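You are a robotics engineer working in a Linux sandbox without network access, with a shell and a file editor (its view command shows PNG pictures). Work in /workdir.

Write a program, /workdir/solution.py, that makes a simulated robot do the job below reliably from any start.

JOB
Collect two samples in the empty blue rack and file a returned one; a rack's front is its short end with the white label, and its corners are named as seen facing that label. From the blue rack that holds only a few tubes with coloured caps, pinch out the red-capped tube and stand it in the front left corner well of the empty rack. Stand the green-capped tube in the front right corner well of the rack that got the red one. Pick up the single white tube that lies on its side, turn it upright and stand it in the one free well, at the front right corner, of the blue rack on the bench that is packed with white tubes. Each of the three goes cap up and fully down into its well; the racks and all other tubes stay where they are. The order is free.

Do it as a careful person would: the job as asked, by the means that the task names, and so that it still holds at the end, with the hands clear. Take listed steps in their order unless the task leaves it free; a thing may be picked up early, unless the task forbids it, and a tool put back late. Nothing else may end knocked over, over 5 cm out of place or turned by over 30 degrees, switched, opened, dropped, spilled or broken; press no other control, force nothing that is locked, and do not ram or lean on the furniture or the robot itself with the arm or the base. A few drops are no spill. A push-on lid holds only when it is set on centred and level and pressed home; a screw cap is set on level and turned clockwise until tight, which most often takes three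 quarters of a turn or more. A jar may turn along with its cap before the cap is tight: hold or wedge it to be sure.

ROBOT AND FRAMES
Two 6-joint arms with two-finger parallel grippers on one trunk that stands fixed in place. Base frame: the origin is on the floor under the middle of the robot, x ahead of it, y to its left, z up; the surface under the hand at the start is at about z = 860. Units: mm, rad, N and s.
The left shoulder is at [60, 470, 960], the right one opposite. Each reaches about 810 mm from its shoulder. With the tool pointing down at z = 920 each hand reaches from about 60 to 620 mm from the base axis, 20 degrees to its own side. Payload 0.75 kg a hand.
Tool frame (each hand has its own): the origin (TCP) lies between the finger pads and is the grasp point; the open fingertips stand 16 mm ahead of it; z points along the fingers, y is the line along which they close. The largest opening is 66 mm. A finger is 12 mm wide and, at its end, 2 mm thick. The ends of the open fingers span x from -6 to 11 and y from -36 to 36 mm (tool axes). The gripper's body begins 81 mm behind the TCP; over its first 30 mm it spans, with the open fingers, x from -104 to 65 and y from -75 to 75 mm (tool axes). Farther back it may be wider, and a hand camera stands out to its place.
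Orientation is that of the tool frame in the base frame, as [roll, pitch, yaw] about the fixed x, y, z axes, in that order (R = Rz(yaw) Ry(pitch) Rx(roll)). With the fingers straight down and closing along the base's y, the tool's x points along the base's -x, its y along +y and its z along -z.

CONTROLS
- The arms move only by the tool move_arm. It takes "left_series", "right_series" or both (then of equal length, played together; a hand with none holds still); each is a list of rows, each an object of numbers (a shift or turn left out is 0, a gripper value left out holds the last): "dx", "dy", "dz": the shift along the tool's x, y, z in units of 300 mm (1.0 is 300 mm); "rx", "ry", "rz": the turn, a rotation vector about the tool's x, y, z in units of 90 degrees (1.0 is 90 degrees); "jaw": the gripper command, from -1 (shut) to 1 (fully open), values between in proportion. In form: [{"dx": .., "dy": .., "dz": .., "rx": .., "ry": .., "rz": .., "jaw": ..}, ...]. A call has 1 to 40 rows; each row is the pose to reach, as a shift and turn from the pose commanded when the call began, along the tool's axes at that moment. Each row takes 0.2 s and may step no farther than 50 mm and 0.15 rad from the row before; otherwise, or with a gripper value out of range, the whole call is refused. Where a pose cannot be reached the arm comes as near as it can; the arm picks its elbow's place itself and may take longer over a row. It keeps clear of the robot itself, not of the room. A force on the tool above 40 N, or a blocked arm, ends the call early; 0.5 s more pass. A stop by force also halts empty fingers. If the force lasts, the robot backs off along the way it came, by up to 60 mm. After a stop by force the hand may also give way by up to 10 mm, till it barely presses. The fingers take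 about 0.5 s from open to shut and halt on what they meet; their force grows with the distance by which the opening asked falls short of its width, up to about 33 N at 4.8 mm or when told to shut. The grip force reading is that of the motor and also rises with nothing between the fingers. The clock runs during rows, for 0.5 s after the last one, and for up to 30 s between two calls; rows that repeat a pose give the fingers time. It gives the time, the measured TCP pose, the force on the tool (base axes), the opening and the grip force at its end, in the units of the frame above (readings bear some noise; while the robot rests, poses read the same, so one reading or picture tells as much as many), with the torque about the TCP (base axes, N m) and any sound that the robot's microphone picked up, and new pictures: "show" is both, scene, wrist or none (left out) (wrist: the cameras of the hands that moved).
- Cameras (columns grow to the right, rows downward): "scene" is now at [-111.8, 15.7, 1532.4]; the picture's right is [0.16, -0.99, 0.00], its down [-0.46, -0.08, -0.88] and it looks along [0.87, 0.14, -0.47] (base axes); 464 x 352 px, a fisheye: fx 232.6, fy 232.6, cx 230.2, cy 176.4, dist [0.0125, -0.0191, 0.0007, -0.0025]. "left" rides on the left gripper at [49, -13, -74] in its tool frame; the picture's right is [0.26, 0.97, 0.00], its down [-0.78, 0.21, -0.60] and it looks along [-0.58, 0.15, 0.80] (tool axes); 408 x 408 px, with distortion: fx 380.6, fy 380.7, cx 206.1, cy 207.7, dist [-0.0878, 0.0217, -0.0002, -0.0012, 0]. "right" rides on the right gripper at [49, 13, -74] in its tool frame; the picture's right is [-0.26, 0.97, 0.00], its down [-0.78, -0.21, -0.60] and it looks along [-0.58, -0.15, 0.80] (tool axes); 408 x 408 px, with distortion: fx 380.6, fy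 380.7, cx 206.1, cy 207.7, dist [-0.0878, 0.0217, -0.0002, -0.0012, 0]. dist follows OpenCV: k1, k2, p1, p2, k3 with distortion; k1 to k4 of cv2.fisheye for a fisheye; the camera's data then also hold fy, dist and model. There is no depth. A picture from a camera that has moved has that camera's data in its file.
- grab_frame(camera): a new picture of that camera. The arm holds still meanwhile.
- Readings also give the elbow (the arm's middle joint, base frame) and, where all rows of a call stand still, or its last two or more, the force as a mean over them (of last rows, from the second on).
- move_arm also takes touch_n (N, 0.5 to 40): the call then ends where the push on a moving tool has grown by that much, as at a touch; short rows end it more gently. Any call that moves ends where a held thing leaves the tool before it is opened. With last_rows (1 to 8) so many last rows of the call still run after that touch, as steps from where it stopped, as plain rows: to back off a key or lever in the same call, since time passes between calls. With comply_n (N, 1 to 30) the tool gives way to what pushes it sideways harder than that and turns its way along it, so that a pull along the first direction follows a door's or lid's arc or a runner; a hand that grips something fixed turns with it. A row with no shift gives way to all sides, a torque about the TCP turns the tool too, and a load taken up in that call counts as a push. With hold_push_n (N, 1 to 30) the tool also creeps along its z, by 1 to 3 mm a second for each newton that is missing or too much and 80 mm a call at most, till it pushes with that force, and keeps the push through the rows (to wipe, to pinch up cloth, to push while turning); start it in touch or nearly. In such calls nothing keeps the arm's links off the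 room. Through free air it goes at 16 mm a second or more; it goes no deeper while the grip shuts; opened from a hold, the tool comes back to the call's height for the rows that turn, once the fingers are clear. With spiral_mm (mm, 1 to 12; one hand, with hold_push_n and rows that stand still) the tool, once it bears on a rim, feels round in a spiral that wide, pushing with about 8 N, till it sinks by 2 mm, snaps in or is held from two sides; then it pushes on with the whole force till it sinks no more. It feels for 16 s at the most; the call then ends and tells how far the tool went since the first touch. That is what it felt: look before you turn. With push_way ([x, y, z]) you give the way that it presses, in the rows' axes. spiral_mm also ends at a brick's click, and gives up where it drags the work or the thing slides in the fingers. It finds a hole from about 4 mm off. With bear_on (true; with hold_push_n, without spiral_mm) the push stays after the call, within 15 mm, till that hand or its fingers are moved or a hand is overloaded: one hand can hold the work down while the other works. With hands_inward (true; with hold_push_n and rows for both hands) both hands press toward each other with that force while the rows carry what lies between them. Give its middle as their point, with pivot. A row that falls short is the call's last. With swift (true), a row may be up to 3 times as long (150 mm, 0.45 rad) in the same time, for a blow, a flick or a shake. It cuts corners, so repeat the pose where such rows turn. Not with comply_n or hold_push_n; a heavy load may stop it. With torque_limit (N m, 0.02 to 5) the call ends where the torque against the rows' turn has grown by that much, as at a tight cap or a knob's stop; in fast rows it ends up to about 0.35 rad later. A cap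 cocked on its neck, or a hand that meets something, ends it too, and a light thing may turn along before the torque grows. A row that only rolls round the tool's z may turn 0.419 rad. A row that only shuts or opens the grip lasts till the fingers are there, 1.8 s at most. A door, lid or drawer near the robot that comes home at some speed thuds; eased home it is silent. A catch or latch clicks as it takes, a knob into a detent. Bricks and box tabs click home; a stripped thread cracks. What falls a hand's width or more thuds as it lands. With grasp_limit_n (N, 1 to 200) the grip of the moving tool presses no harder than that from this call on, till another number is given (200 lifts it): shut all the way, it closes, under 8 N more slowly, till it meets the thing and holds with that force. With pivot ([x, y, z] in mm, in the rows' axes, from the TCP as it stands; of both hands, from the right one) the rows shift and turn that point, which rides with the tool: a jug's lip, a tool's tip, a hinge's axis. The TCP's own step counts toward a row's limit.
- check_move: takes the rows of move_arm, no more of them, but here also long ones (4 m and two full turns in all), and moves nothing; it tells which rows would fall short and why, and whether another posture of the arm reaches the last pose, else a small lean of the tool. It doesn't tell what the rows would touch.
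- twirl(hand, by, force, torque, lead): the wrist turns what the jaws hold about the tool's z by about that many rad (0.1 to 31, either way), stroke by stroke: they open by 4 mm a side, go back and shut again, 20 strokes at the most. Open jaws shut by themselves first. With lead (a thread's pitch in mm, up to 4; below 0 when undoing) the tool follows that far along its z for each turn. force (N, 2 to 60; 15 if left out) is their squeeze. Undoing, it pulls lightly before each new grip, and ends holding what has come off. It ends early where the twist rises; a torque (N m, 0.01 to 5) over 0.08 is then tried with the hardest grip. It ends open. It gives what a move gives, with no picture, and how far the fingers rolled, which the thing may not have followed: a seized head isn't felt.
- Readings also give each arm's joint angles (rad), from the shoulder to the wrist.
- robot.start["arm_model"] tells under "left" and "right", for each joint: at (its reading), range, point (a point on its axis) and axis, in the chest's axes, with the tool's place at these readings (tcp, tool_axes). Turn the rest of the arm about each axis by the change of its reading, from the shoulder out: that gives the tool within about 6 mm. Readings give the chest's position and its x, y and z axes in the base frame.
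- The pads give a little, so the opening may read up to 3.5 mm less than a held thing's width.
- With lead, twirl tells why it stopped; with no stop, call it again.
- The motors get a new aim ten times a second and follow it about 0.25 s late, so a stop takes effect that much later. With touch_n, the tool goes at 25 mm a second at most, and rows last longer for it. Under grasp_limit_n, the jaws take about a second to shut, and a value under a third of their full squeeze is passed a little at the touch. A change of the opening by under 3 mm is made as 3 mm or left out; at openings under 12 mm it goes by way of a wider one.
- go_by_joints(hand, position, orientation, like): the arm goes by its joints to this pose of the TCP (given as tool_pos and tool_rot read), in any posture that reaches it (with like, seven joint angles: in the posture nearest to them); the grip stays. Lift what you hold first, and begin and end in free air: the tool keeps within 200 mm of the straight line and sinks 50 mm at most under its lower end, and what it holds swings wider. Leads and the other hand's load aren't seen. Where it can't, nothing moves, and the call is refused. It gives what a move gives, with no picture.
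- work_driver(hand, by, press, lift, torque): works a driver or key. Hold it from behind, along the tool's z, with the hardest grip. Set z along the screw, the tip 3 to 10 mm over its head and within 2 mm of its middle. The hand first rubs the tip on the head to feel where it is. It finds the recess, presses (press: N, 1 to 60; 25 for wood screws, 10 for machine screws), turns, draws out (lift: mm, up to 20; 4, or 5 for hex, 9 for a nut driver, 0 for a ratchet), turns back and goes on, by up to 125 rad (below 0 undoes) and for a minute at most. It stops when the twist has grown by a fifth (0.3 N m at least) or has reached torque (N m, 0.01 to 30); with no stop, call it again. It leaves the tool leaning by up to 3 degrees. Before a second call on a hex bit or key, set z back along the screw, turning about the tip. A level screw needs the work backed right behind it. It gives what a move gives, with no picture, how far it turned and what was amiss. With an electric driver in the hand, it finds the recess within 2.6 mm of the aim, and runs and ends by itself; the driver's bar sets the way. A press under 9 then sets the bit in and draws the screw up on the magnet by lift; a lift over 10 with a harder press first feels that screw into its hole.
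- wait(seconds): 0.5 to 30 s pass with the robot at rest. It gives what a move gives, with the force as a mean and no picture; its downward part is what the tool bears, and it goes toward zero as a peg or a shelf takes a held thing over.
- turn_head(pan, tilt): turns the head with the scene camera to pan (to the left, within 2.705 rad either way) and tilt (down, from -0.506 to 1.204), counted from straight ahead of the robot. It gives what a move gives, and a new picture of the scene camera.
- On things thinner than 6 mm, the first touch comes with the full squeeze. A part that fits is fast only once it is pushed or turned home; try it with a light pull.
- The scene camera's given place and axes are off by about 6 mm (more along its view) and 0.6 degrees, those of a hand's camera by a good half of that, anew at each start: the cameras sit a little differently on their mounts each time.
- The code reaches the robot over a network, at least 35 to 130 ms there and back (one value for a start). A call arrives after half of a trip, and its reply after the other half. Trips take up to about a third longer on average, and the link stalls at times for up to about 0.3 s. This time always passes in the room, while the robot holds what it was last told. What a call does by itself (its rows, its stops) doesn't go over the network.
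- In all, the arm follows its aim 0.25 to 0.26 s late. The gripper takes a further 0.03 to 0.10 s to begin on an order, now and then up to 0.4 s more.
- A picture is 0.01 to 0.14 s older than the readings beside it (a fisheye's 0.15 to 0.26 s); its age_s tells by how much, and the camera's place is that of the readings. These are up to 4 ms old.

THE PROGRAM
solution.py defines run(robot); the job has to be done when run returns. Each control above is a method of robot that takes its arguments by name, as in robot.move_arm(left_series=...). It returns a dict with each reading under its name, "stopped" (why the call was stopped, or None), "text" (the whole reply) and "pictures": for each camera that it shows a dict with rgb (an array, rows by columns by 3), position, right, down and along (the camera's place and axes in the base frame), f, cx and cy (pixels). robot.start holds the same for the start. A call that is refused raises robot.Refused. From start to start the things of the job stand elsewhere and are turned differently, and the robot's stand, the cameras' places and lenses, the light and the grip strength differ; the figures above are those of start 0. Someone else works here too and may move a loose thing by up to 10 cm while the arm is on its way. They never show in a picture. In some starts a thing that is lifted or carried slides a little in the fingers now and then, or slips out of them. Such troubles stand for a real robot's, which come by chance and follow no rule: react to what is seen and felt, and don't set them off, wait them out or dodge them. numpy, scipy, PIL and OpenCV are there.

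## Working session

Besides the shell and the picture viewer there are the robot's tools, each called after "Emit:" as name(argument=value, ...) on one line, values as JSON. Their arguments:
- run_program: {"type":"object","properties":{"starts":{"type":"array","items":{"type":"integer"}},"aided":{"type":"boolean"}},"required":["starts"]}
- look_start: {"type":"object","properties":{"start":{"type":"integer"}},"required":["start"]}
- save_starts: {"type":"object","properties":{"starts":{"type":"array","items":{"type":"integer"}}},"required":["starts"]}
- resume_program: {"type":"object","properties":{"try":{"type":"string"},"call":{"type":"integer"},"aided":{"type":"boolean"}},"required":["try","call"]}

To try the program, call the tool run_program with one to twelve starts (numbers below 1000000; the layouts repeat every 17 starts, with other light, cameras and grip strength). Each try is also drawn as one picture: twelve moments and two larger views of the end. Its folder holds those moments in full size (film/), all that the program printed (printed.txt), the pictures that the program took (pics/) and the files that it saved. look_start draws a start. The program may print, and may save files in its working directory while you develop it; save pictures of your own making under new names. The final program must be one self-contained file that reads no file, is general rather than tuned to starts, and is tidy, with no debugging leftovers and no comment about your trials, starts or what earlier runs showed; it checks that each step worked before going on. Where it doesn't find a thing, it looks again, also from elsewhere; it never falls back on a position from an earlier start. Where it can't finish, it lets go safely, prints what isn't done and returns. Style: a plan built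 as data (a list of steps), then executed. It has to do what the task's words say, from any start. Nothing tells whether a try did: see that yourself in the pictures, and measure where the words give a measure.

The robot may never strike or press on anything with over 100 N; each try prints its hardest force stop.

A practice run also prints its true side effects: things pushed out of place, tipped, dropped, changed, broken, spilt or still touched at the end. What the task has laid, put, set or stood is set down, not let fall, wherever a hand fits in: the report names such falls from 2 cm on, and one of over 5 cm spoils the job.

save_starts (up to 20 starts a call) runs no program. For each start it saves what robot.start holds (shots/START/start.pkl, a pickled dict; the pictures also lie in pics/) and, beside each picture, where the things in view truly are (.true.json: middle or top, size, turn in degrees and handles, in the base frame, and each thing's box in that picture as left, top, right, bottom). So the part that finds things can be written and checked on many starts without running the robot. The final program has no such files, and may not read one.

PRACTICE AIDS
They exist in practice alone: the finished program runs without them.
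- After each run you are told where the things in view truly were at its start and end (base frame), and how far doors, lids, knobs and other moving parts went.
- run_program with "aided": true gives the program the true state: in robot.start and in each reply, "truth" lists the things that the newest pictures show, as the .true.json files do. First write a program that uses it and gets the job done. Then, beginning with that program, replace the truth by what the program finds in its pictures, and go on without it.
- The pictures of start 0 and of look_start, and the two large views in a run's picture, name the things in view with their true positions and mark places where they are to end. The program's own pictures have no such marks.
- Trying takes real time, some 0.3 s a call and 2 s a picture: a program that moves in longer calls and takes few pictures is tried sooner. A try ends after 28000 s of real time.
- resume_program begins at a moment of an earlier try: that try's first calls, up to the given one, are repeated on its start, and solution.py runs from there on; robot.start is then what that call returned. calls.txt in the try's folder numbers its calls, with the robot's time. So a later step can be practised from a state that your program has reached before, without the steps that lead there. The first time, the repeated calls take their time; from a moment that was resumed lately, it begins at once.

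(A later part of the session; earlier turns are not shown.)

```bash
cd /workdir && cat src/b_vision.py
```

```text
# ---------------------------------------------------------------- pictures

def camera_pose(data):
    axes = np.array([data["right"], data["down"], data["along"]], float).T
    return pose(Rotation.from_matrix(axes).as_matrix(), data["position"])


class Picture:
    """A hand camera's picture, with the arm's readings at that moment."""

    def __init__(self, data, joints, opening):
        self.rgb = np.asarray(data["rgb"], np.float32)
        self.grey = cv2.cvtColor(self.rgb, cv2.COLOR_RGB2GRAY)
        self.matrix = np.array([[data["f"], 0, data["cx"]], [0, data.get("fy", data["f"]), data["cy"]], [0, 0, 1]])
        self.dist = np.array(data.get("dist", np.zeros(5)), float)
        self.joints, self.opening = joints, opening

    def project(self, camera, points):
        local = carry(inverse(camera), points)
        depth = np.maximum(local[..., 2], 1e-3)
        x, y = np.clip(local[..., 0] / depth, -2, 2), np.clip(local[..., 1] / depth, -2, 2)
        k1, k2, p1, p2, k3 = self.dist
        r2 = np.minimum(x * x + y * y, 1.5)
        gain = 1 + r2 * (k1 + r2 * (k2 + r2 * k3))
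        bent = np.stack([x * gain + 2 * p1 * x * y + p2 * (r2 + 2 * x * x),
                         y * gain + p1 * (r2 + 2 * y * y) + 2 * p2 * x * y], -1)
        return bent * np.diag(self.matrix)[:2] + self.matrix[:2, 2]

    def inside(self, pixels, margin=1):
        return ((pixels > margin) & (pixels < np.array(self.grey.shape[::-1]) - 1 - margin)).all(-1)

    def rays(self, camera, pixels):
        flat = cv2.undistortPoints(np.asarray(pixels, float).reshape(-1, 1, 2), self.matrix, self.dist)[:, 0]
        return unit(np.c_[flat, np.ones(len(flat))] @ camera[:3, :3].T)

    def on_plane(self, camera, pixels, height):
        rays = self.rays(camera, pixels)
        return camera[:3, 3] + rays * ((height - camera[2, 3]) / np.minimum(rays[:, 2:], -0.05))

    def plan(self, camera, box, grain, height, image=None):
        """The picture as seen from straight above on a level plane, and where that is inside the picture."""
        x, y = np.meshgrid(np.arange(box[0], box[1] + 1e-6, grain), np.arange(box[2], box[3] + 1e-6, grain))
        pixels = self.project(camera, np.stack([x, y, np.full_like(x, height)], -1)).astype(np.float32)
        image = self.grey if image is None else image
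        return cv2.remap(image, pixels[..., 0], pixels[..., 1], cv2.INTER_LINEAR), self.inside(pixels)


def sample(image, pixels):
    """Grey or colour values at the pixels; NaN outside the picture."""
    if image.ndim == 3:
        return np.stack([sample(image[..., k], pixels) for k in range(image.shape[2])], -1)
    return map_coordinates(image, [pixels[..., 1], pixels[..., 0]], order=1, cval=np.nan)


def blurred(image, sigma):
    return cv2.GaussianBlur(image, (0, 0), sigma)


def softened(residuals, scale):
    """Residuals whose squares grow only slowly beyond the scale, so that outliers count little."""
    return np.sign(residuals) * scale * np.sqrt(np.log1p((residuals / scale) ** 2))


# ---------------------------------------------------------------- the camera's seat on the gripper

def finger_edges(picture, mount):
    """Pixels along the outlines of both fingertips, with the outward normals there."""
    points, ways, sides = [], [], []
    for side in (-1, 1):
        corners = (FINGER_OUTLINE + [0, picture.opening / 2, 0]) * [1, side, 1]
        for start, end, count in zip(corners, corners[1:], (14, 7, 14)):
            points.append(start + np.linspace(0.1, 0.9, count)[:, None] * (end - start))
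            ways.append(np.tile(end - start, (count, 1)))
            sides += [side] * count
    points, ways = np.vstack(points), np.vstack(ways)
    pixels = picture.project(mount, points)
    along = unit(picture.project(mount, points + 0.01 * ways) - pixels)
    return pixels, np.array(sides)[:, None] * np.c_[along[:, 1], -along[:, 0]]


def fit_mount(pictures, given):
    """The camera's true pose in the tool frame, from the dark fingers' outlines at several openings."""
    greys = [blurred(picture.rgb.mean(2), 0.8) for picture in pictures]
    logs = [np.log(blurred(grey, 1.2) + 8) for grey in greys]

    def mount(step):
        return nudged(given, step, given[:3, 3])

    def contrast(shift):
        total = 0.0
        for picture, image in zip(pictures, logs):
            pixels, normals = finger_edges(picture, shifted(given, given[:3, :3] @ shift))
            step = sample(image, pixels + 3 * normals) - sample(image, pixels - 3 * normals)
            total += np.nansum(np.clip(step, -0.3, 0.3))
        return total

    span = np.arange(-9, 9.1, 1.5)
    shift = np.array(max(product(span, span, (-7, -3.5, 0, 3.5, 7)), key=contrast))
    shift = minimize(lambda s: -contrast(s), shift, method="Nelder-Mead",
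                     options=dict(xatol=0.1, fatol=0.1, initial_simplex=shift + np.vstack([np.zeros(3), np.eye(3)]))).x
    step = np.r_[given[:3, :3] @ shift, 0, 0, 0]
    for reach in (4.0, 2.5, 2.0):
        offsets = np.arange(-reach, reach + 0.01, 0.2)
        found = []
        for picture, grey in zip(pictures, greys):
            pixels, normals = finger_edges(picture, mount(step))
            across = pixels[:, None] + offsets[:, None] * normals[:, None]
            slope = np.nan_to_num(sample(grey, across + normals[:, None]) - sample(grey, across - normals[:, None]))
            best = slope.argmax(1)
            found.append((pixels + offsets[best, None] * normals,
                          (slope.max(1) > 3) & (best > 0) & (best < len(offsets) - 1)))

        def residuals(step):
            errors = []
            for picture, (edge, seen) in zip(pictures, found):
                pixels, normals = finger_edges(picture, mount(step))
                errors.append(((pixels - edge) * normals).sum(1) * seen / 0.6)
            return np.r_[softened(np.concatenate(errors), 1.0), step[:3] / 3, step[3:] / 0.004]

        step = least_squares(residuals, step, x_scale=[1] * 3 + [0.01] * 3, method="lm").x
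    return mount(step), float(np.mean([seen.mean() for _, seen in found]))


# ---------------------------------------------------------------- racks in pictures

@dataclass
class Sighting:
    """A rack in a picture: the camera's pose in the rack's frame."""
    picture: Picture
    camera: np.ndarray
    marks: int
    margin: float = 0.0


ANYWHERE = np.array([30, 30, 30, 0.05, 0.05, 0.2])


def correlate(image, template):
    border = len(template) // 2
    padded = cv2.copyMakeBorder(image, border, border, border, border, cv2.BORDER_REPLICATE)
    return cv2.matchTemplate(padded, template.astype(np.float32), cv2.TM_CCOEFF_NORMED)


def mark_scores(picture, camera, box, grain, packed):
    """How much each point of a plan view looks like a cap's socket (packed rack) or a crossing of well walls."""
    plan, valid = picture.plan(camera, box, grain, CAP_Z if packed else 0.0)
    plan = blurred(plan, 0.3 / grain)
    half = int(round(3.6 / grain))
    x, y = np.meshgrid(*[np.arange(-half, half + 1) * grain] * 2)
    if packed:
        radius = np.hypot(x, y)
        scores = correlate(plan, np.clip((radius - 1.3) / 0.9, 0, 1) * np.clip((5 - radius) / 2, 0.3, 1))
    else:
        wall, kernel = np.exp(-x * x / 0.7), np.ones((1, int(2.8 / grain) | 1), np.uint8)
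        along = correlate(cv2.morphologyEx(plan, cv2.MORPH_TOPHAT, kernel), wall)
        across = correlate(cv2.morphologyEx(plan, cv2.MORPH_TOPHAT, kernel.T), wall.T)
        scores = np.sqrt(np.maximum(along, 0) * np.maximum(across, 0))
    whole = cv2.erode(valid.astype(np.uint8), np.ones((2 * half - 1,) * 2, np.uint8), borderValue=0) > 0
    return scores * whole


def find_marks(picture, camera, box, grain, packed):
    scores = mark_scores(picture, camera, box, grain, packed)
    peaks = cv2.dilate(scores, np.ones((int(5 / grain) | 1,) * 2, np.uint8))
    r, c = np.nonzero((scores > (0.5 if packed else 0.42)) & (scores >= peaks))
    top = scores[r, c]

    def vertex(before, after):
        return 0.5 * (after - before) / (2 * top - before - after + 1e-9)

    x = box[0] + (c + vertex(scores[r, c - 1], scores[r, c + 1])) * grain
    y = box[2] + (r + vertex(scores[r - 1, c], scores[r + 1, c])) * grain
    return np.c_[x, y], top


def grow_lattices(points, scores, least, seeds=25):
    """Groups of points that lie on a nearly square lattice of the wells' pitch, as (points, lattice indices)."""
    if len(points) < least:
        return []
    tree, used, lattices = cKDTree(points), np.zeros(len(points), bool), []
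    sites = np.array(list(product(range(-12, 13), repeat=2)), float)
    for seed in np.argsort(-scores):
        arms = points - points[seed]
        lengths = np.linalg.norm(arms, axis=1)
        near = np.nonzero(np.abs(lengths / PITCH - 1.02) < 0.22)[0]
        pairs = [(scores[a] + scores[b], a, b) for a in near for b in near
                 if arms[a, 0] * arms[b, 1] - arms[a, 1] * arms[b, 0] > 0.97 * lengths[a] * lengths[b]]
        if used[seed] or not pairs:
            continue
        members, indices = np.array([seed, *max(pairs)[1:]]), np.array([[0, 0], [1, 0], [0, 1.0]])
        for reach in (1.6, 2.3, 3.2, 4.5, 6.5, 9, 14):
            trial = sites[np.linalg.norm(sites, axis=1) <= reach]
            wide = len(members) >= 14 and np.ptp(indices, axis=0).min() >= 3
            warp = cv2.findHomography(indices, points[members])[0] if wide else None
            if warp is None:
                affine = np.linalg.lstsq(np.c_[indices, np.ones(len(indices))], points[members], rcond=None)[0]
                expected = np.c_[trial, np.ones(len(trial))] @ affine
            else:
                expected = cv2.perspectiveTransform(trial[None], warp)[0]
            gaps, nearest = tree.query(expected)
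            if (gaps < 1.2).sum() < 3:
                break
            members, indices = nearest[gaps < 1.2], trial[gaps < 1.2]
        linked = (np.abs(indices[:, None] - indices).max(-1) == 1).sum(1) >= 2
        used[members] = True
        if linked.sum() >= least and np.ptp(indices[linked], axis=0).min() >= 1:
            lattices.append((points[members[linked]], indices[linked]))
        seeds -= 1
        if not seeds:
            break
    return sorted(lattices, key=lambda lattice: -len(lattice[0]))


def lattice_yaw(points, indices):
    affine = np.linalg.lstsq(np.c_[indices, np.ones(len(indices))], points, rcond=None)[0]
    return heading(affine[0] + [affine[1, 1], -affine[1, 0]])


def resect(picture, camera, seen, true, height, spread):
    """The camera pose at which the marks seen at these plan positions come to lie at their true ones."""
    pixels = picture.project(camera, np.c_[seen, np.full(len(seen), height)])
    points = np.c_[true, np.full(len(true), height)]
    middle = points.mean(0)

    def residuals(step):
        errors = (picture.project(nudged(camera, step, middle), points) - pixels).ravel() / 0.3
        return np.r_[softened(errors, 1.5), step / spread]

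    start = np.r_[(true - seen).mean(0), 0, 0, 0, 0]
    return nudged(camera, least_squares(residuals, start, x_scale=[1] * 3 + [0.01] * 3, method="lm").x, middle)


def extent_scores(picture, camera, packed, reach):
    """How well the rack's extent fits the picture if it is moved by whole wells, up to reach each way."""
    grain, per_cell = 0.5, 18
    columns, rows = COLUMNS + 2 * reach, ROWS + 2 * reach
    box = (-columns * PITCH / 2, columns * PITCH / 2 - grain, -rows * PITCH / 2, rows * PITCH / 2 - grain)
    height = CAP_Z if packed else 0.0
    light, valid = picture.plan(camera, box, grain, height, picture.rgb.max(2))
    light = light * valid

    def evidence(strength, brightness):
        typical = max(np.median(np.sort(strength.ravel())[-12:]), 0.05)
        lit = brightness > 0.4 * np.median(brightness[strength > 0.6 * typical].tolist() or [255])
        return (np.clip(strength / (0.6 * typical), 0, 1) - 0.55) * lit

    def window_sums(values, shape):
        return cv2.matchTemplate(values.astype(np.float32), np.ones(shape, np.float32), cv2.TM_CCORR)

    if packed:
        scores = cv2.dilate(mark_scores(picture, camera, box, grain, True), np.ones((3, 3), np.uint8))
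        centres = np.s_[per_cell // 2::per_cell, per_cell // 2::per_cell]
        return 2 * window_sums(evidence(scores[centres] - 0.3, cv2.blur(light, (13, 13))[centres]), (ROWS, COLUMNS))
    plan = picture.plan(camera, box, grain, height)[0]
    total = 0
    for flip, shape in ((False, (ROWS, COLUMNS - 1)), (True, (COLUMNS, ROWS - 1))):
        grey, bright, whole = (cv2.blur(image.T.copy() if flip else image, (1, 11))[per_cell // 2::per_cell]
                               for image in (plan, light, valid.astype(np.float32)))
        lines = np.arange(per_cell, grey.shape[1], per_cell)
        crest = np.maximum.reduce([grey[:, lines + k] for k in (-1, 0, 1)])
        ridge = (crest - np.maximum(grey[:, lines - 4], grey[:, lines + 4])) / (crest + 20)
        seen = np.minimum(whole[:, lines - 4], whole[:, lines + 4]) > 0.99
        sums = window_sums(evidence(ridge * seen, bright[:, lines] * seen), shape)
        total = total + (sums.T if flip else sums)
    return total


def track_rack(picture, camera, packed, spread=(3, 3, 0.6, 0.004, 0.004, 0.008)):
    """Finds a rack within a few millimetres of its place; camera is the expected pose in the rack's frame."""
    height, phase = (CAP_Z, PITCH / 2) if packed else (0.0, 0.0)
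    half = np.array([COLUMNS, ROWS]) * PITCH / 2
    for tolerance in (1.2, 0.7):
        seen, _ = find_marks(picture, camera, (-half[0] - 2, half[0] + 2, -half[1] - 2, half[1] + 2), 0.3, packed)
        true = np.round((seen - phase) / PITCH) * PITCH + phase
        within = (np.abs(true) < half - 1).all(1)
        seen, true = seen[within], true[within]
        agree = np.linalg.norm((seen - true)[:, None] - (seen - true), axis=2) < tolerance
        good = agree[agree.sum(1).argmax()] if len(seen) else agree.any(0)
        if good.sum() < max(3, 0.4 * len(seen)):
            return None
        camera = resect(picture, camera, seen[good], true[good], height, np.array(spread))
    return Sighting(picture, camera, int(good.sum()))


def whole_wells_off(sighting, packed):
    """Whether the rack's extent fits clearly better somewhere else on its lattice."""
    scores = extent_scores(sighting.picture, sighting.camera, packed, 3)
    return scores.max() > scores[3, 3] + 2.5


def settle_rack(picture, camera, lattice, packed):
    """Refines a lattice into a Sighting of the whole rack. The camera's pose is in a frame along the lattice."""
    points, indices = lattice
    height, phase = (CAP_Z, PITCH / 2) if packed else (0.0, 0.0)
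    quarter = np.round(lattice_yaw(points, indices) / (np.pi / 2)) * np.pi / 2
    true = np.round(indices @ turn(UP * quarter)[:2, :2].T) * PITCH + phase
    true += PITCH * np.round((points - true).mean(0) / PITCH)
    camera = resect(picture, camera, points, true, height, ANYWHERE)
    reach, options = 7, []
    steps = np.arange(-reach, reach + 1) * PITCH
    for yaw in (0, np.pi / 2):
        turned = level(0, 0, 0, yaw) @ camera
        scores = extent_scores(picture, turned, packed, reach)
        for flat in np.argsort(-scores.ravel())[:2]:
            row, column = np.unravel_index(flat, scores.shape)
            options.append((scores[row, column], shifted(turned, [-steps[column], -steps[row], 0])))
    options.sort(key=lambda option: -option[0])
    sighting = track_rack(picture, options[0][1], packed, ANYWHERE)
    return sighting and replace(sighting, margin=float(options[0][0] - options[1][0]))


def whiteness(picture, camera, points, height):
    """Red over blue around these plan positions: high on white tubes, low on a blue rack."""
    around = np.concatenate([points + offset for offset in ((2.6, 0), (-2.6, 0), (0, 2.6), (0, -2.6))])
    colour = np.nanmean(sample(picture.rgb, picture.project(camera, np.c_[around, np.full(len(around), height)])), 0)
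    return colour[0] / (colour[2] + 1)


def lattices_of_kind(picture, camera, box, grain, packed, least):
    lattices = grow_lattices(*find_marks(picture, camera, box, grain, packed), least)
    return [lattice for lattice in lattices
            if (whiteness(picture, camera, lattice[0], CAP_Z if packed else 0.0) > 0.52) == packed]


def search_racks(picture, camera):
    """All racks that a picture shows, as (packed, Sighting), not yet told front from back."""
    size = np.array(picture.grey.shape[::-1]) - 1.0
    middle = picture.on_plane(camera, [size / 2], RACK_Z)[0]
    reach = float(np.clip(0.8 * np.linalg.norm(middle - camera[:3, 3]), 100, 270))
    candidates = []
    for packed, yaw in [(True, 0.0)] + [(False, k * np.pi / 12) for k in range(6)]:
        frame = level(*middle, yaw)
        for points, indices in lattices_of_kind(picture, inverse(frame) @ camera, (-reach, reach) * 2, 0.6, packed, 14):
            own = level(*points.mean(0), 0, lattice_yaw(points, indices))
            local = carry(inverse(own), np.c_[points, np.zeros(len(points))])[:, :2]
            candidates.append((packed, frame @ own, (local, indices)))
    found, taken = [], []
    for packed, frame, lattice in sorted(candidates, key=lambda candidate: -len(candidate[2][0])):
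        if all(np.linalg.norm(frame[:2, 3] - other) > 60 for other in taken):
            taken.append(frame[:2, 3])
            sighting = settle_rack(picture, inverse(frame) @ camera, lattice, packed)
            if sighting and sighting.marks >= 14:
                found.append((packed, sighting))
    return found


def colour_name(rgb):
    red, green, blue = rgb
    if 1.5 * green - 0.5 * blue < 0.48 * red and red > max(blue, 20):
        return "red"
    if red < 0.6 * green and green > max(blue, 25):
        return "green"
    if red > max(1.2 * min(green, blue), 50):
        return "other"
    return "white" if red > max(0.7 * blue, 130) else None


def cap_colour(sighting, well):
    angles = np.arange(12) * np.pi / 6
    ring = well_centre(well, CAP_Z) + 2.9 * np.c_[np.cos(angles), np.sin(angles), 0 * angles]
    return colour_name(np.median(sample(sighting.picture.rgb, sighting.picture.project(sighting.camera, ring)), 0))


def read_caps(sightings):
    """The cap colour of each filled well. A coloured cap must show in half of the views, a white one in all."""
    caps = {}
    for well in product(range(COLUMNS), range(ROWS)):
        names = [cap_colour(sighting, well) for sighting in sightings]
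        for name in ("white", "other", "green", "red"):
            if names.count(name) >= len(names) / (1 if name == "white" else 2):
                caps[well] = name
    return caps


def cap_excess(sighting, well):
    """How much too high the cap stands if the tube in this well has one; None if no cap is seen there."""
    centre = well_centre(well, CAP_Z)
    marks, _ = find_marks(sighting.picture, sighting.camera, np.repeat(centre[:2], 2) + [-12, 12, -12, 12], 0.3, True)
    ray = centre - sighting.camera[:3, 3]
    away = unit(ray[:2])
    along, across = ((marks - centre[:2]) @ np.array([away, [away[1], -away[0]]]).T).T
    along = along[(np.abs(across) < 1.8) & (along > -1.8) & (along < 4.5)]
    return float(along.min() * -ray[2] / np.hypot(*ray[:2])) if len(along) else None


def label_vote(sighting):
    """Positive if the picture shows the label at the front or a bare back end, negative if it is the other way round."""
    end = np.sign(sighting.camera[1, 3])
    if unit(sighting.camera[:3, 3] - LABEL * [1, end, 1])[1] * end < 0.25:
        return 0.0
    label = LABEL * [1, end, 1] + np.outer(np.linspace(-28, 28, 29), [1, 0, 0])
    strip, wall = sample(sighting.picture.rgb, sighting.picture.project(sighting.camera, [label, label + [0, -2 * end, 12]]))
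    if not (np.minimum(strip[:, 2], wall[:, 2]) > 30).mean() > 0.8:
        return 0.0
    paler = np.nanmedian(strip[:, 0] / (strip[:, 2] + 5)) - np.nanmedian(wall[:, 0] / (wall[:, 2] + 5))
    return float(-end * np.clip((paler - 0.16) / 0.12, -1, 1))


# ---------------------------------------------------------------- tubes in pictures

@dataclass
class Trace:
    """A tube in a picture: the pixels at which two heights on its axis appear, the first one known along the axis too."""
    picture: Picture
    camera: np.ndarray
    heights: np.ndarray
    pixels: np.ndarray
    quality: float


def on_axis(tube, heights):
    return carry(tube, np.multiply.outer(heights, UP))


def on_skin(tube, camera, heights):
    """Points on the side of the tube that faces the camera."""
    eye = carry(inverse(tube), camera[:3, 3])
    return carry(tube, np.multiply.outer(heights, UP) + 3.4 * unit(eye * [1, 1, 0]))


def tube_outline(picture, camera, tube, span):
    """The outline of a tube between two heights, in pieces of five pixels, and the outward normals there."""
    eye = carry(inverse(tube), camera[:3, 3])

    def surface(heights, angles):
        radii = np.interp(heights, *TUBE_PROFILE.T)
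        return picture.project(camera, carry(tube, np.c_[radii * np.cos(angles), radii * np.sin(angles), heights]))

    foot, cap = picture.project(camera, on_axis(tube, np.array(span)))
    up = unit(cap - foot)
    right = np.array([up[1], -up[0]])
    heights = np.linspace(span[0] + 3, span[1] - 2, 5 * int((span[1] - span[0]) / 9))
    flank = np.arccos(min(1, TUBE_RADIUS / np.hypot(*eye[:2])))
    pixels = [surface(heights, heading(eye) + side * flank) for side in (-1, 1)]
    normals = [np.tile(right * np.sign((side - foot).mean(0) @ right), (len(side), 1)) for side in pixels]
    fan = np.linspace(-0.8, 0.8, 5)
    if span[0] == 0:
        pixels.append(surface(np.zeros(5), heading(eye) + fan))
        across = unit(np.gradient(pixels[-1], axis=0)) @ [[0, -1], [1, 0]]
        normals.append(-across * np.sign(across[2] @ up))
    if span[1] == TUBE_LENGTH:
        rim = surface(np.repeat(TUBE_PROFILE[-2:, 0], 48), np.tile(np.arange(48) * np.pi / 24, 2))
        normals.append(np.outer(np.cos(fan), up) + np.outer(np.sin(fan), right))
        pixels.append(rim[(normals[-1] @ rim.T).argmax(1)])
    return np.vstack(pixels).reshape(-1, 5, 2), np.vstack(normals).reshape(-1, 5, 2), up


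def tones(picture, sigma):
    """Brightness and warmth (red against blue), both on a log scale."""
    colours = np.log(blurred(picture.rgb, sigma) + 15)
    return np.dstack([colours @ np.float32([0.45, 0.45, 0.1]), colours[..., 0] - colours[..., 2]])


def trace_tube(picture, camera, tube, span, reach=6.0, swing=0.3):
    """Finds the part of a tube between two heights near its expected pose: up to reach off and turned by up to swing."""
    pixels, normals, up = tube_outline(picture, camera, tube, span)
    heights = np.array({(True, False): span, (False, True): span[::-1]}.get((span[0] == 0, span[1] == TUBE_LENGTH),
                                                                          (np.mean(span), span[1])), float)
    middle = picture.project(camera, on_axis(tube, np.mean(span)))
    scale = picture.matrix[0, 0] / carry(inverse(camera), on_axis(tube, np.mean(span)))[2]
    axes = np.array([[up[1], -up[0]], up])

    def moved(points, steps):
        """Steps are shifts across and along the tube (mm) and a turn."""
        spin = np.exp(1j * steps[..., 2])[..., None]
        flat = ((points - middle).reshape(-1, 2) @ [1, 1j]) * spin + (middle + scale * steps[..., :2] @ axes)[..., None, :] @ [1, 1j]
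        return np.stack([flat.real, flat.imag], -1).reshape(steps.shape[:-1] + points.shape)

    def probe(points):
        maps = moved(points, steps).reshape(len(steps), -1, 2).astype(np.float32)
        return cv2.remap(image, maps, None, cv2.INTER_LINEAR, borderMode=cv2.BORDER_REPLICATE).reshape(-1, *points.shape)

    image = tones(picture, max(0.6, 0.35 * scale))
    steps = np.array(list(product(np.arange(-reach, reach + 0.1, 0.6), np.arange(-reach, reach + 0.1, 1.0),
                                  np.arange(-swing, swing + 0.01, 0.05))))
    seen = probe(pixels[..., None, :] + normals[..., None, :] * scale * np.array([-2.3, -0.9, 0.9, 2.3])[:, None])
    brighter, warmer = np.moveaxis((seen[..., :2, :] - seen[..., 2:, :]).mean((2, 3)), -1, 0)
    contrast = np.maximum(np.maximum(brighter, -0.6 * brighter) + 1.5 * warmer, 0)
    scores = np.log1p(contrast / 0.15).mean(1) - 0.1 * ((steps / [reach, reach, swing]) ** 2).sum(1)
    if span[0] == 0:
        scores += 2.5 * probe(picture.project(camera, on_skin(tube, camera, LIQUID)))[..., 1].min(1)
    fine = np.log(blurred(picture.rgb, 0.6) + 40)
    pixels, normals = pixels.reshape(-1, 2), normals.reshape(-1, 2)

    def snap(step):
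        """Fits the outline, whose width may give a little, to the nearest edges. Gives the share that fits and the step."""
        for window in (max(2.0, 1.3 * scale), max(2.0, 1.0 * scale), max(1.5, 0.5 * scale)):
            offsets = np.linspace(-window, window, 25)
            base = moved(pixels, step[:3])
            ways = moved(pixels + normals, step[:3]) - base
            across = (base + step[3] * ways)[:, None] + offsets[:, None] * ways[:, None]
            change = sample(fine, across + 0.7 * ways[:, None]) - sample(fine, across - 0.7 * ways[:, None])
            slope = np.nan_to_num(np.linalg.norm(change, axis=2))
            best = (slope * np.exp(-0.3 * (offsets / window) ** 2)).argmax(1)
            found = (slope.max(1) > 0.05) & (best > 0) & (best < len(offsets) - 1)
            edges, start = across[np.arange(len(best)), best], step

            def errors(step):
                return ((edges - moved(pixels, step[:3])) * ways).sum(1) - step[3]

            def residuals(step):
                return np.r_[softened(errors(step) * found / 0.4, 1.2), (step - start)[:3] / [2, 2, 0.1], step[3] / 0.5]

            step = least_squares(residuals, step, x_scale=[1, 1, 0.05, 1], method="lm").x
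        return float(np.mean(found & (np.abs(errors(step)) < max(0.7, 0.25 * scale)))), step

    searched, expected = snap(np.r_[steps[scores.argmax()], 0]), snap(np.zeros(4))
    quality, step = expected if expected[0] > searched[0] + 0.1 else searched
    return Trace(picture, camera, heights, moved(picture.project(camera, on_axis(tube, heights)), step[:3]), quality)


def locate_tube(traces, slacks, guess, about, spread):
    """The tube pose that fits the traces best. Each camera's place is trusted to its slack (mm), and the guess
    to this spread of shifts and of turns about a point. Also gives the misfit, in standard deviations."""
    def residuals(step):
        tube, errors = nudged(guess, step, about), [step / spread]
        for trace, slack in zip(traces, slacks):
            points = on_axis(tube, trace.heights)
            off = trace.picture.project(trace.camera, points) - trace.pixels
            off *= carry(inverse(trace.camera), points)[:, 2:] / trace.picture.matrix[0, 0]
            along = unit(trace.pixels[1] - trace.pixels[0])
            errors += [off[0] / slack, [(off[1] - off[0]) @ [along[1], -along[0]] / 0.2]]
        return np.concatenate(errors)

    fit = least_squares(residuals, np.zeros(6), x_scale=[1] * 3 + [0.02] * 3, method="lm")
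    return nudged(guess, fit.x, about), float(np.linalg.norm(fit.fun))


def lying_frame(middle, direction):
    """A level tube with its cap toward this direction."""
    return level(*middle, direction) @ pose(turn([0, np.pi / 2, 0]), (-TUBE_LENGTH / 2, 0, 0))


def search_bars(picture, camera, height):
    """Pale bars of a tube's size on a level plane, as tube poses, the clearest first."""
    middle = picture.on_plane(camera, [np.array(picture.grey.shape[::-1]) / 2], height)[0]
    reach = int(np.clip(0.7 * np.linalg.norm(middle - camera[:3, 3]), 80, 230))
    image, bars = tones(picture, 0.8) @ np.float32([1, 0.8]), []
    for direction in np.arange(18) * np.pi / 18:
        frame = level(*middle, direction)
        plan, valid = picture.plan(inverse(frame) @ camera, (-reach, reach) * 2, 1.0, 0.0, image)
        thirds, tips = cv2.blur(plan, (11, 3)), cv2.blur(plan, (3, 5))
        ridge = thirds - np.maximum(np.roll(thirds, 8, 0), np.roll(thirds, -8, 0))
        ends = cv2.blur(plan, (35, 3)) - np.maximum(np.roll(tips, 27, 1), np.roll(tips, -27, 1))
        parts = np.array([np.roll(ridge, 13, 1), ridge, np.roll(ridge, -13, 1), ends])
        scores = (0.7 * parts.min(0) + 0.3 * parts.mean(0)) * cv2.erode(valid.astype(np.uint8), np.ones((17, 55)), borderValue=0)
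        for row, column in np.argwhere((scores > 0.25) & (scores >= cv2.dilate(scores, np.ones((21, 21))))):
            bars.append((scores[row, column], carry(frame, [column - reach, row - reach, 0]), direction))
    bars.sort(key=lambda bar: -bar[0])
    return [lying_frame(place, direction) for k, (_, place, direction) in enumerate(bars)
            if all(np.linalg.norm(place - other) > 20 for _, other, _ in bars[:k])]


def flipped(tube):
    return tube @ pose(turn([np.pi, 0, 0]), UP * TUBE_LENGTH)


def trace_bar(picture, camera, bar):
    """Traces a bar as a tube both ways round. Gives the traces and how much each looks like a tube with liquid at its foot."""
    image, traces, merits = tones(picture, 0.6), [], []
    for tube in (bar, flipped(bar)):
        traces.append(trace_tube(picture, camera, tube, (0, TUBE_LENGTH), 4, 0.15))
        tube, _ = locate_tube(traces[-1:], [0.2], tube, on_axis(tube, 21), np.array([5, 5, 0.1, 0.02, 0.02, 0.1]))
        lower, upper = (sample(image, picture.project(camera, on_skin(tube, camera, np.linspace(low, low + 11, 12))))
                        for low in (4, 22))
        liquid = -0.12 < lower[:, 1].mean() < 0.6 and lower[:, 0].std() < 0.08 and traces[-1].quality > 0.6
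        merits.append(liquid * (1 + traces[-1].quality + np.nan_to_num(np.clip(2 * (lower - upper)[:, 1].mean(), -0.5, 0.5))))
    return traces, np.array(merits)
```

```bash
cd /workdir && cat src/d_world.py src/e_look.py
```

```text
# ---------------------------------------------------------------- what is known about the arms and the racks

HALF_TURN = level(0, 0, 0, np.pi)


@dataclass(eq=False)
class Rack:
    packed: bool
    slot: slice
    caps: dict = field(default_factory=dict)
    front_known: bool = False


class Map:
    """A Kalman filter over both arms' reading errors and the racks' places, fed with the sightings of racks."""

    ARM_SPREAD = np.array([0.015, 0.015, 0.02, 0.04, 0.035, 0.03, 3, 3, 2, 0.006, 0.006, 0.006])
    RACK_SPREAD = np.array([100, 100, 1.0])
    SIGHTING_SPREAD = np.array([0.4, 0.4, 0.5, 0.004, 0.004, 0.002])

    def __init__(self, arms):
        self.slots = {arm: slice(12 * k, 12 * k + 12) for k, arm in enumerate(arms)}
        self.state = np.zeros(12 * len(arms))
        self.covariance = np.diag(np.tile(self.ARM_SPREAD, len(arms)) ** 2)
        self.racks = []

    def frame(self, rack, state=None):
        x, y, yaw = (self.state if state is None else state)[rack.slot]
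        return level(x, y, RACK_Z, yaw)

    def add(self, packed, frame):
        rack = Rack(packed, slice(len(self.state), len(self.state) + 3))
        self.state, self.covariance = np.pad(self.state, (0, 3)), np.pad(self.covariance, (0, 3))
        self.racks.append(rack)
        self.relocate(rack, frame)
        return rack

    def relocate(self, rack, frame):
        self.state[rack.slot] = *frame[:2, 3], heading(frame[:, 0])
        self.covariance[rack.slot], self.covariance[:, rack.slot] = 0, 0
        self.covariance[rack.slot, rack.slot] = np.diag(self.RACK_SPREAD ** 2)

    def loosen(self, slot, spread):
        self.covariance[slot, slot] += np.diag(np.square(spread))

    def support(self, point):
        """The height of what lies under a point."""
        for rack in self.racks:
            if (np.abs(carry(inverse(self.frame(rack)), point)[:2]) < RACK_HALF).all():
                return RACK_Z + CAP_Z * rack.packed
        return BENCH_Z

    def clearance(self, point):
        """The level distance from a point to the nearest rack."""
        return min(np.linalg.norm(np.maximum(np.abs(carry(inverse(self.frame(rack)), point)[:2]) - RACK_HALF, 0))
                   for rack in self.racks)

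    def compare(self, arm, rack, sighting, state):
        """How far a sighting is from what this state predicts, how that depends on the state, and the sighting's noise."""
        def misfit(state):
            frame = self.frame(rack, state)
            predicted = arm.tool(sighting.picture.joints, state[self.slots[arm]]) @ arm.mount
            return difference(frame @ sighting.camera, predicted, frame[:3, 3])

        here, slope = misfit(state), np.zeros((6, len(state)))
        for k in np.r_[self.slots[arm], rack.slot]:
            slope[:, k] = (here - misfit(state + 1e-5 * (np.arange(len(state)) == k))) / 1e-5
        roughness = max(1.0, np.linalg.norm(sighting.camera[:3, 3]) / 220) ** 2 * max(1.0, 60 / sighting.marks)
        return here, slope, np.diag((roughness * self.SIGHTING_SPREAD) ** 2)

    def surprise(self, arm, rack, sighting):
        """In standard deviations."""
        misfit, slope, noise = self.compare(arm, rack, sighting, self.state)
        return float(np.sqrt(misfit @ np.linalg.solve(slope @ self.covariance @ slope.T + noise, misfit)))

    def learn(self, arm, rack, sighting):
        state = self.state
        for _ in range(2):
            misfit, slope, noise = self.compare(arm, rack, sighting, state)
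            gain = self.covariance @ slope.T @ np.linalg.inv(slope @ self.covariance @ slope.T + noise)
            state = self.state + gain @ (misfit + slope @ (state - self.state))
        self.state, self.covariance = state, self.covariance - gain @ slope @ self.covariance
        for each, slot in self.slots.items():
            each.errors = state[slot]

    def absorb(self, arm, rack, sighting):
        """Learns from a sighting, whose frame is first turned to agree with the rack's. The rack may have been moved."""
        seen = arm.camera(sighting.picture) @ inverse(sighting.camera)
        if seen[:3, 0] @ self.frame(rack)[:3, 0] < 0:
            sighting.camera, seen = HALF_TURN @ sighting.camera, seen @ HALF_TURN
        self.loosen(self.slots[arm], 0.02 * self.ARM_SPREAD)
        self.loosen(rack.slot, [0.1, 0.1, 0.001])
        if self.surprise(arm, rack, sighting) > 5:
            rack.front_known &= apart(seen[:, 3], self.frame(rack)[:, 3]) < 8
            self.relocate(rack, seen)
        if self.surprise(arm, rack, sighting) > 5:
            self.loosen(self.slots[arm], 0.3 * self.ARM_SPREAD)
        self.learn(arm, rack, sighting)


# ---------------------------------------------------------------- moving about and looking

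LEANS = np.arange(0, 0.8, 0.13)
SWINGS = np.arange(-6, 7) * 0.25
GAZE = np.array([-0.49, 0.0, 0.87])
BENCH_MIDDLE = np.array([400.0, 0.0, BENCH_Z])
BENCH_SPOTS = [np.array([x, y, BENCH_Z]) for x in (290, 420, 560) for y in (-320, -160, 0, 160, 320)]


class Scout:
    """Both arms, moved safely, and what their cameras find on the bench."""

    def __init__(self, robot):
        self.arms = [Arm(robot, "left"), Arm(robot, "right")]
        self.map = Map(self.arms)
        self.racks = {}

    def other(self, arm):
        return self.arms[arm is self.arms[0]]

    def centre(self, rack):
        return self.map.frame(rack)[:3, 3]

    def nearest_arm(self, point):
        return min(self.arms, key=lambda arm: apart(arm.chain.shoulder, point))

    def rise(self, arm):
        if arm.lowest() < TRAVEL_Z - 5:
            arm.shift(UP * (TRAVEL_Z + 5 - arm.lowest()))

    def go(self, arm, tool, opening=None):
        """Travels to a pose above everything on the racks; the other arm makes room if its hand is empty."""
        other = self.other(arm)
        self.rise(arm)
        if other.held is None and arm.leeway(tool, other) < 20:
            self.park(other)
        if not any(arm.sweep(tool, opening, pace) for pace in (1.0, 0.5, 0.3)):
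            raise Trouble(f"the {arm.side} arm was stopped on its way")

    def park(self, arm):
        self.rise(arm)
        position = arm.chain.shoulder * [1, 0.8, 1] + [280, 0, 80]
        arm.sweep(pose(leaning(arm.bearing(position), 0.1), position))

    def view(self, arm, target, distance, bearing, lean=0.15):
        """The pose from which the arm's camera best sees a point, roughly along a bearing, and its cost."""
        eye = arm.mount[:3, 3]
        aim = eye + distance * unit(GAZE - [0, eye[1] / 120, 0])
        options = []
        for swing, tilt in product(SWINGS, LEANS):
            azimuth = arm.bearing(target) + swing
            tool = placed(leaning(azimuth, tilt), aim, target)
            options.append((arm.strain(tool) + 1.5 * wrapped(azimuth - bearing) ** 2 + 3 * (tilt - lean) ** 2
                            + shortfall(carry(tool, FINGERTIP)[2], TRAVEL_Z + 10, 10), tool))
        other = self.other(arm)
        for cost, tool in sorted(options, key=lambda option: option[0]):
            sight_line = np.c_[np.linspace(carry(tool, eye), target, 8)[:-2], np.zeros(6)]
            if other.held is None or (arm.leeway(tool, other) > 20 and gap(sight_line, other.bulk(other.tool())) > 15):
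                return cost, tool
        return np.inf, None

    def look(self, arm, target, distance, bearing, lean=0.15):
        """A picture of a point; None if the arm cannot bring its camera there."""
        cost, tool = self.view(arm, target, distance, bearing, lean)
        if cost > 5:
            return None
        other = self.other(arm)
        if other.held is None and gap(other.bulk(other.tool()), np.array([[*target, 170.0]])) < 0:
            self.park(other)
        self.go(arm, tool, FULL_OPENING)
        return arm.picture()

    def scan(self, near):
        """Pictures of the bench, spot by spot from a point outward, and then again from other sides."""
        for swing in (0, 0.7, -0.7):
            for spot in sorted(BENCH_SPOTS, key=lambda spot: apart(spot, near)):
                arm = self.nearest_arm(spot - [0, swing, 0])
                picture = self.look(arm, spot, 330, arm.bearing(spot) + swing)
                if picture:
                    yield arm, picture

    def calibrate(self):
        """Finds each camera's seat from its own fingers, seen against the bench."""
        for arm in self.arms:
            fits = []
            for swing in (0.2, -0.3, 0.7):
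                spot = arm.chain.shoulder * [0, 0.65, 0] + [440, 0, BENCH_Z + 140]
                self.go(arm, pose(leaning(arm.bearing(spot) + swing, 0.2), spot))
                pictures = []
                for opening in (53, 33, 13):
                    arm.set_opening(opening)
                    pictures.append(arm.picture())
                fits.append(fit_mount(pictures, arm.given_mount))
                arm.mount, quality = max(fits, key=lambda fit: fit[1])
                if quality > 0.85:
                    break

    # ------------------------------------------------------------ racks

    def identify(self, packed, sighting, seen):
        """The known rack that a sighting at this frame shows, going by its place and its coloured caps."""
        count = sum(name != "white" for name in read_caps([sighting]).values())

        def doubt(rack):
            known = sum(name != "white" for name in rack.caps.values())
            return apart(seen[:, 3], self.centre(rack)) + 20 * min(abs(count - known), 3)

        return min((rack for rack in self.map.racks if rack.packed == packed), key=doubt, default=None)

    def racks_in(self, arm, picture):
        camera = arm.camera(picture)
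        return [(packed, sighting, camera @ inverse(sighting.camera)) for packed, sighting in search_racks(picture, camera)
                if sighting.marks >= 20]

    def sight(self, arm, rack, picture):
        """Finds a rack in a picture that shows most of it, and learns from that."""
        for packed, sighting, seen in self.racks_in(arm, picture) if picture else []:
            if self.identify(packed, sighting, seen) is rack and apart(seen[:, 3], self.centre(rack)) < 130:
                if sighting.margin > 2.5:
                    self.map.absorb(arm, rack, sighting)
                    return sighting
        return None

    def study(self, rack):
        """Looks at a rack from several sides to learn its place, its caps and its front. Tells whether it is there."""
        sightings, votes = [], 0.0
        arms = sorted(self.arms, key=lambda arm: apart(arm.chain.shoulder, self.centre(rack)))
        for arm, swings in [(arm, swings) for swings in ((0.3, -0.3), (0.9, -0.9)) for arm in arms]:
            for swing in swings:
                centre, lengthwise = self.centre(rack), heading(self.map.frame(rack)[:3, 1])
                to_end = wrapped(2 * (lengthwise - arm.bearing(centre))) / 2
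                bearing = arm.bearing(centre) + swing + np.clip(to_end, -0.3, 0.3)
                distance = np.clip(apart(arm.chain.shoulder, centre) - 400, 235, 320)
                sighting = self.sight(arm, rack, self.look(arm, centre, distance, bearing, 0.2))
                if sighting:
                    sightings.append(sighting)
                    votes += label_vote(sighting)
            if arm is arms[1] and (not sightings or (len(sightings) >= 3 and (rack.front_known or abs(votes) > 0.9))):
                break
        if len(sightings) < 2:
            return False
        if not rack.front_known and abs(votes) > 0.5:
            rack.front_known = True
            if votes < 0:
                self.map.state[rack.slot.stop - 1] += np.pi
                sightings = [replace(sighting, camera=HALF_TURN @ sighting.camera) for sighting in sightings]
        rack.caps = {} if rack.packed else read_caps(sightings)
        return True

    def find_racks(self):
        """Finds the packed rack, the source rack with its coloured caps and the empty one."""
        for arm, picture in self.scan(BENCH_MIDDLE):
            for packed, _, seen in self.racks_in(arm, picture):
                if any(apart(seen[:, 3], self.centre(rack)) < 70 for rack in self.map.racks):
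                    continue
                rack = self.map.add(packed, seen)
                if self.study(rack):
                    self.racks["packed" if packed else "source" if set(rack.caps.values()) - {"white"} else "empty"] = rack
                self.map.racks = list(self.racks.values())
            if len(self.racks) == 3:
                return
        raise Trouble(f"only these racks were found: {', '.join(self.racks) or 'none'}")

    def refind(self, rack):
        """Studies a rack anew, and searches for it if it is gone from its place."""
        if self.study(rack):
            return
        for arm, picture in self.scan(self.centre(rack)):
            for packed, sighting, seen in self.racks_in(arm, picture):
                if self.identify(packed, sighting, seen) is rack:
                    self.map.relocate(rack, seen)
                    rack.front_known = False
                    if self.study(rack):
                        return
        raise Trouble("a rack is nowhere to be seen")

    def track(self, arm, rack, frame):
        """Takes a close picture. Gives it and the rack's frame as this hand sees it, or None if too little of it shows."""
        picture = arm.picture()
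        sighting = track_rack(picture, inverse(frame) @ arm.camera(picture), rack.packed)
        if sighting and sighting.marks >= 15 and whole_wells_off(sighting, rack.packed):
            raise Trouble("the rack has been moved")
        return picture, sighting and arm.camera(picture) @ inverse(sighting.camera)

    # ------------------------------------------------------------ loose tubes

    def bars_in(self, arm, picture):
        bars = []
        for support in (BENCH_Z, RACK_Z):
            bars += [bar for bar in search_bars(picture, arm.camera(picture), support + TUBE_RADIUS)[:8]
                     if self.map.support(on_axis(bar, 21)) == support and trace_bar(picture, arm.camera(picture), bar)[1].any()]
        return bars

    def inspect(self, arm, bar):
        """Looks at a bar from several sides. If it is a lying tube, gives its pose and its cap's colour."""
        views, merits, caps = [], np.zeros(2), [[], []]
        for swing in (0.5, -0.5, 1.2, -1.2):
            middle = on_axis(bar, 21)
            picture = self.look(arm, middle, 170, arm.bearing(middle) + swing, 0.0)
            near = [each for each in (self.bars_in(arm, picture) if picture else []) if apart(on_axis(each, 21), middle) < 25]
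            if not near:
                if swing < 0 and not views:
                    return None
                continue
            bar = near[0] if near[0][:3, 2] @ bar[:3, 2] > 0 else flipped(near[0])
            traces, merit = trace_bar(picture, arm.camera(picture), bar)
            views.append(traces)
            merits += merit
            if len(views) >= 2 and abs(merits[0] - merits[1]) > 0.3:
                break
        if len(views) < 2:
            return None
        way = int(merits.argmax())
        traces, guess = [view[way] for view in views], (bar, flipped(bar))[way]
        tube, misfit = locate_tube(traces, [0.7] * len(traces), guess, on_axis(guess, 21), np.array([20, 20, 20, 0.3, 0.3, 0.3]))
        height = on_axis(tube, [0, TUBE_LENGTH])[:, 2].min() - TUBE_RADIUS - self.map.support(on_axis(tube, 21))
        if misfit > 3 * len(traces) or abs(height) > 5 or abs(tube[2, 2]) > 0.7:
            return None
        colours = [colour_name(np.median(sample(trace.picture.rgb, trace.picture.project(
            trace.camera, on_skin(tube, trace.camera, [39, 40, 41]))), 0)) for trace in traces]
        return tube, next((name for name in ("red", "green") if name in colours), "white")

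    def find_lying(self, colour, near, looks):
        """Searches the bench for a lying tube with this cap colour, in so many pictures at most."""
        rejected = []
        for arm, picture in islice(self.scan(near), looks):
            for bar in self.bars_in(arm, picture):
                middle = on_axis(bar, 21)
                if sum(apart(middle, place) < 15 for place in rejected) < 2:
                    found = self.inspect(self.nearest_arm(middle), bar)
                    if found and found[1] == colour:
                        return found[0]
                    rejected.append(middle)
        return None
```

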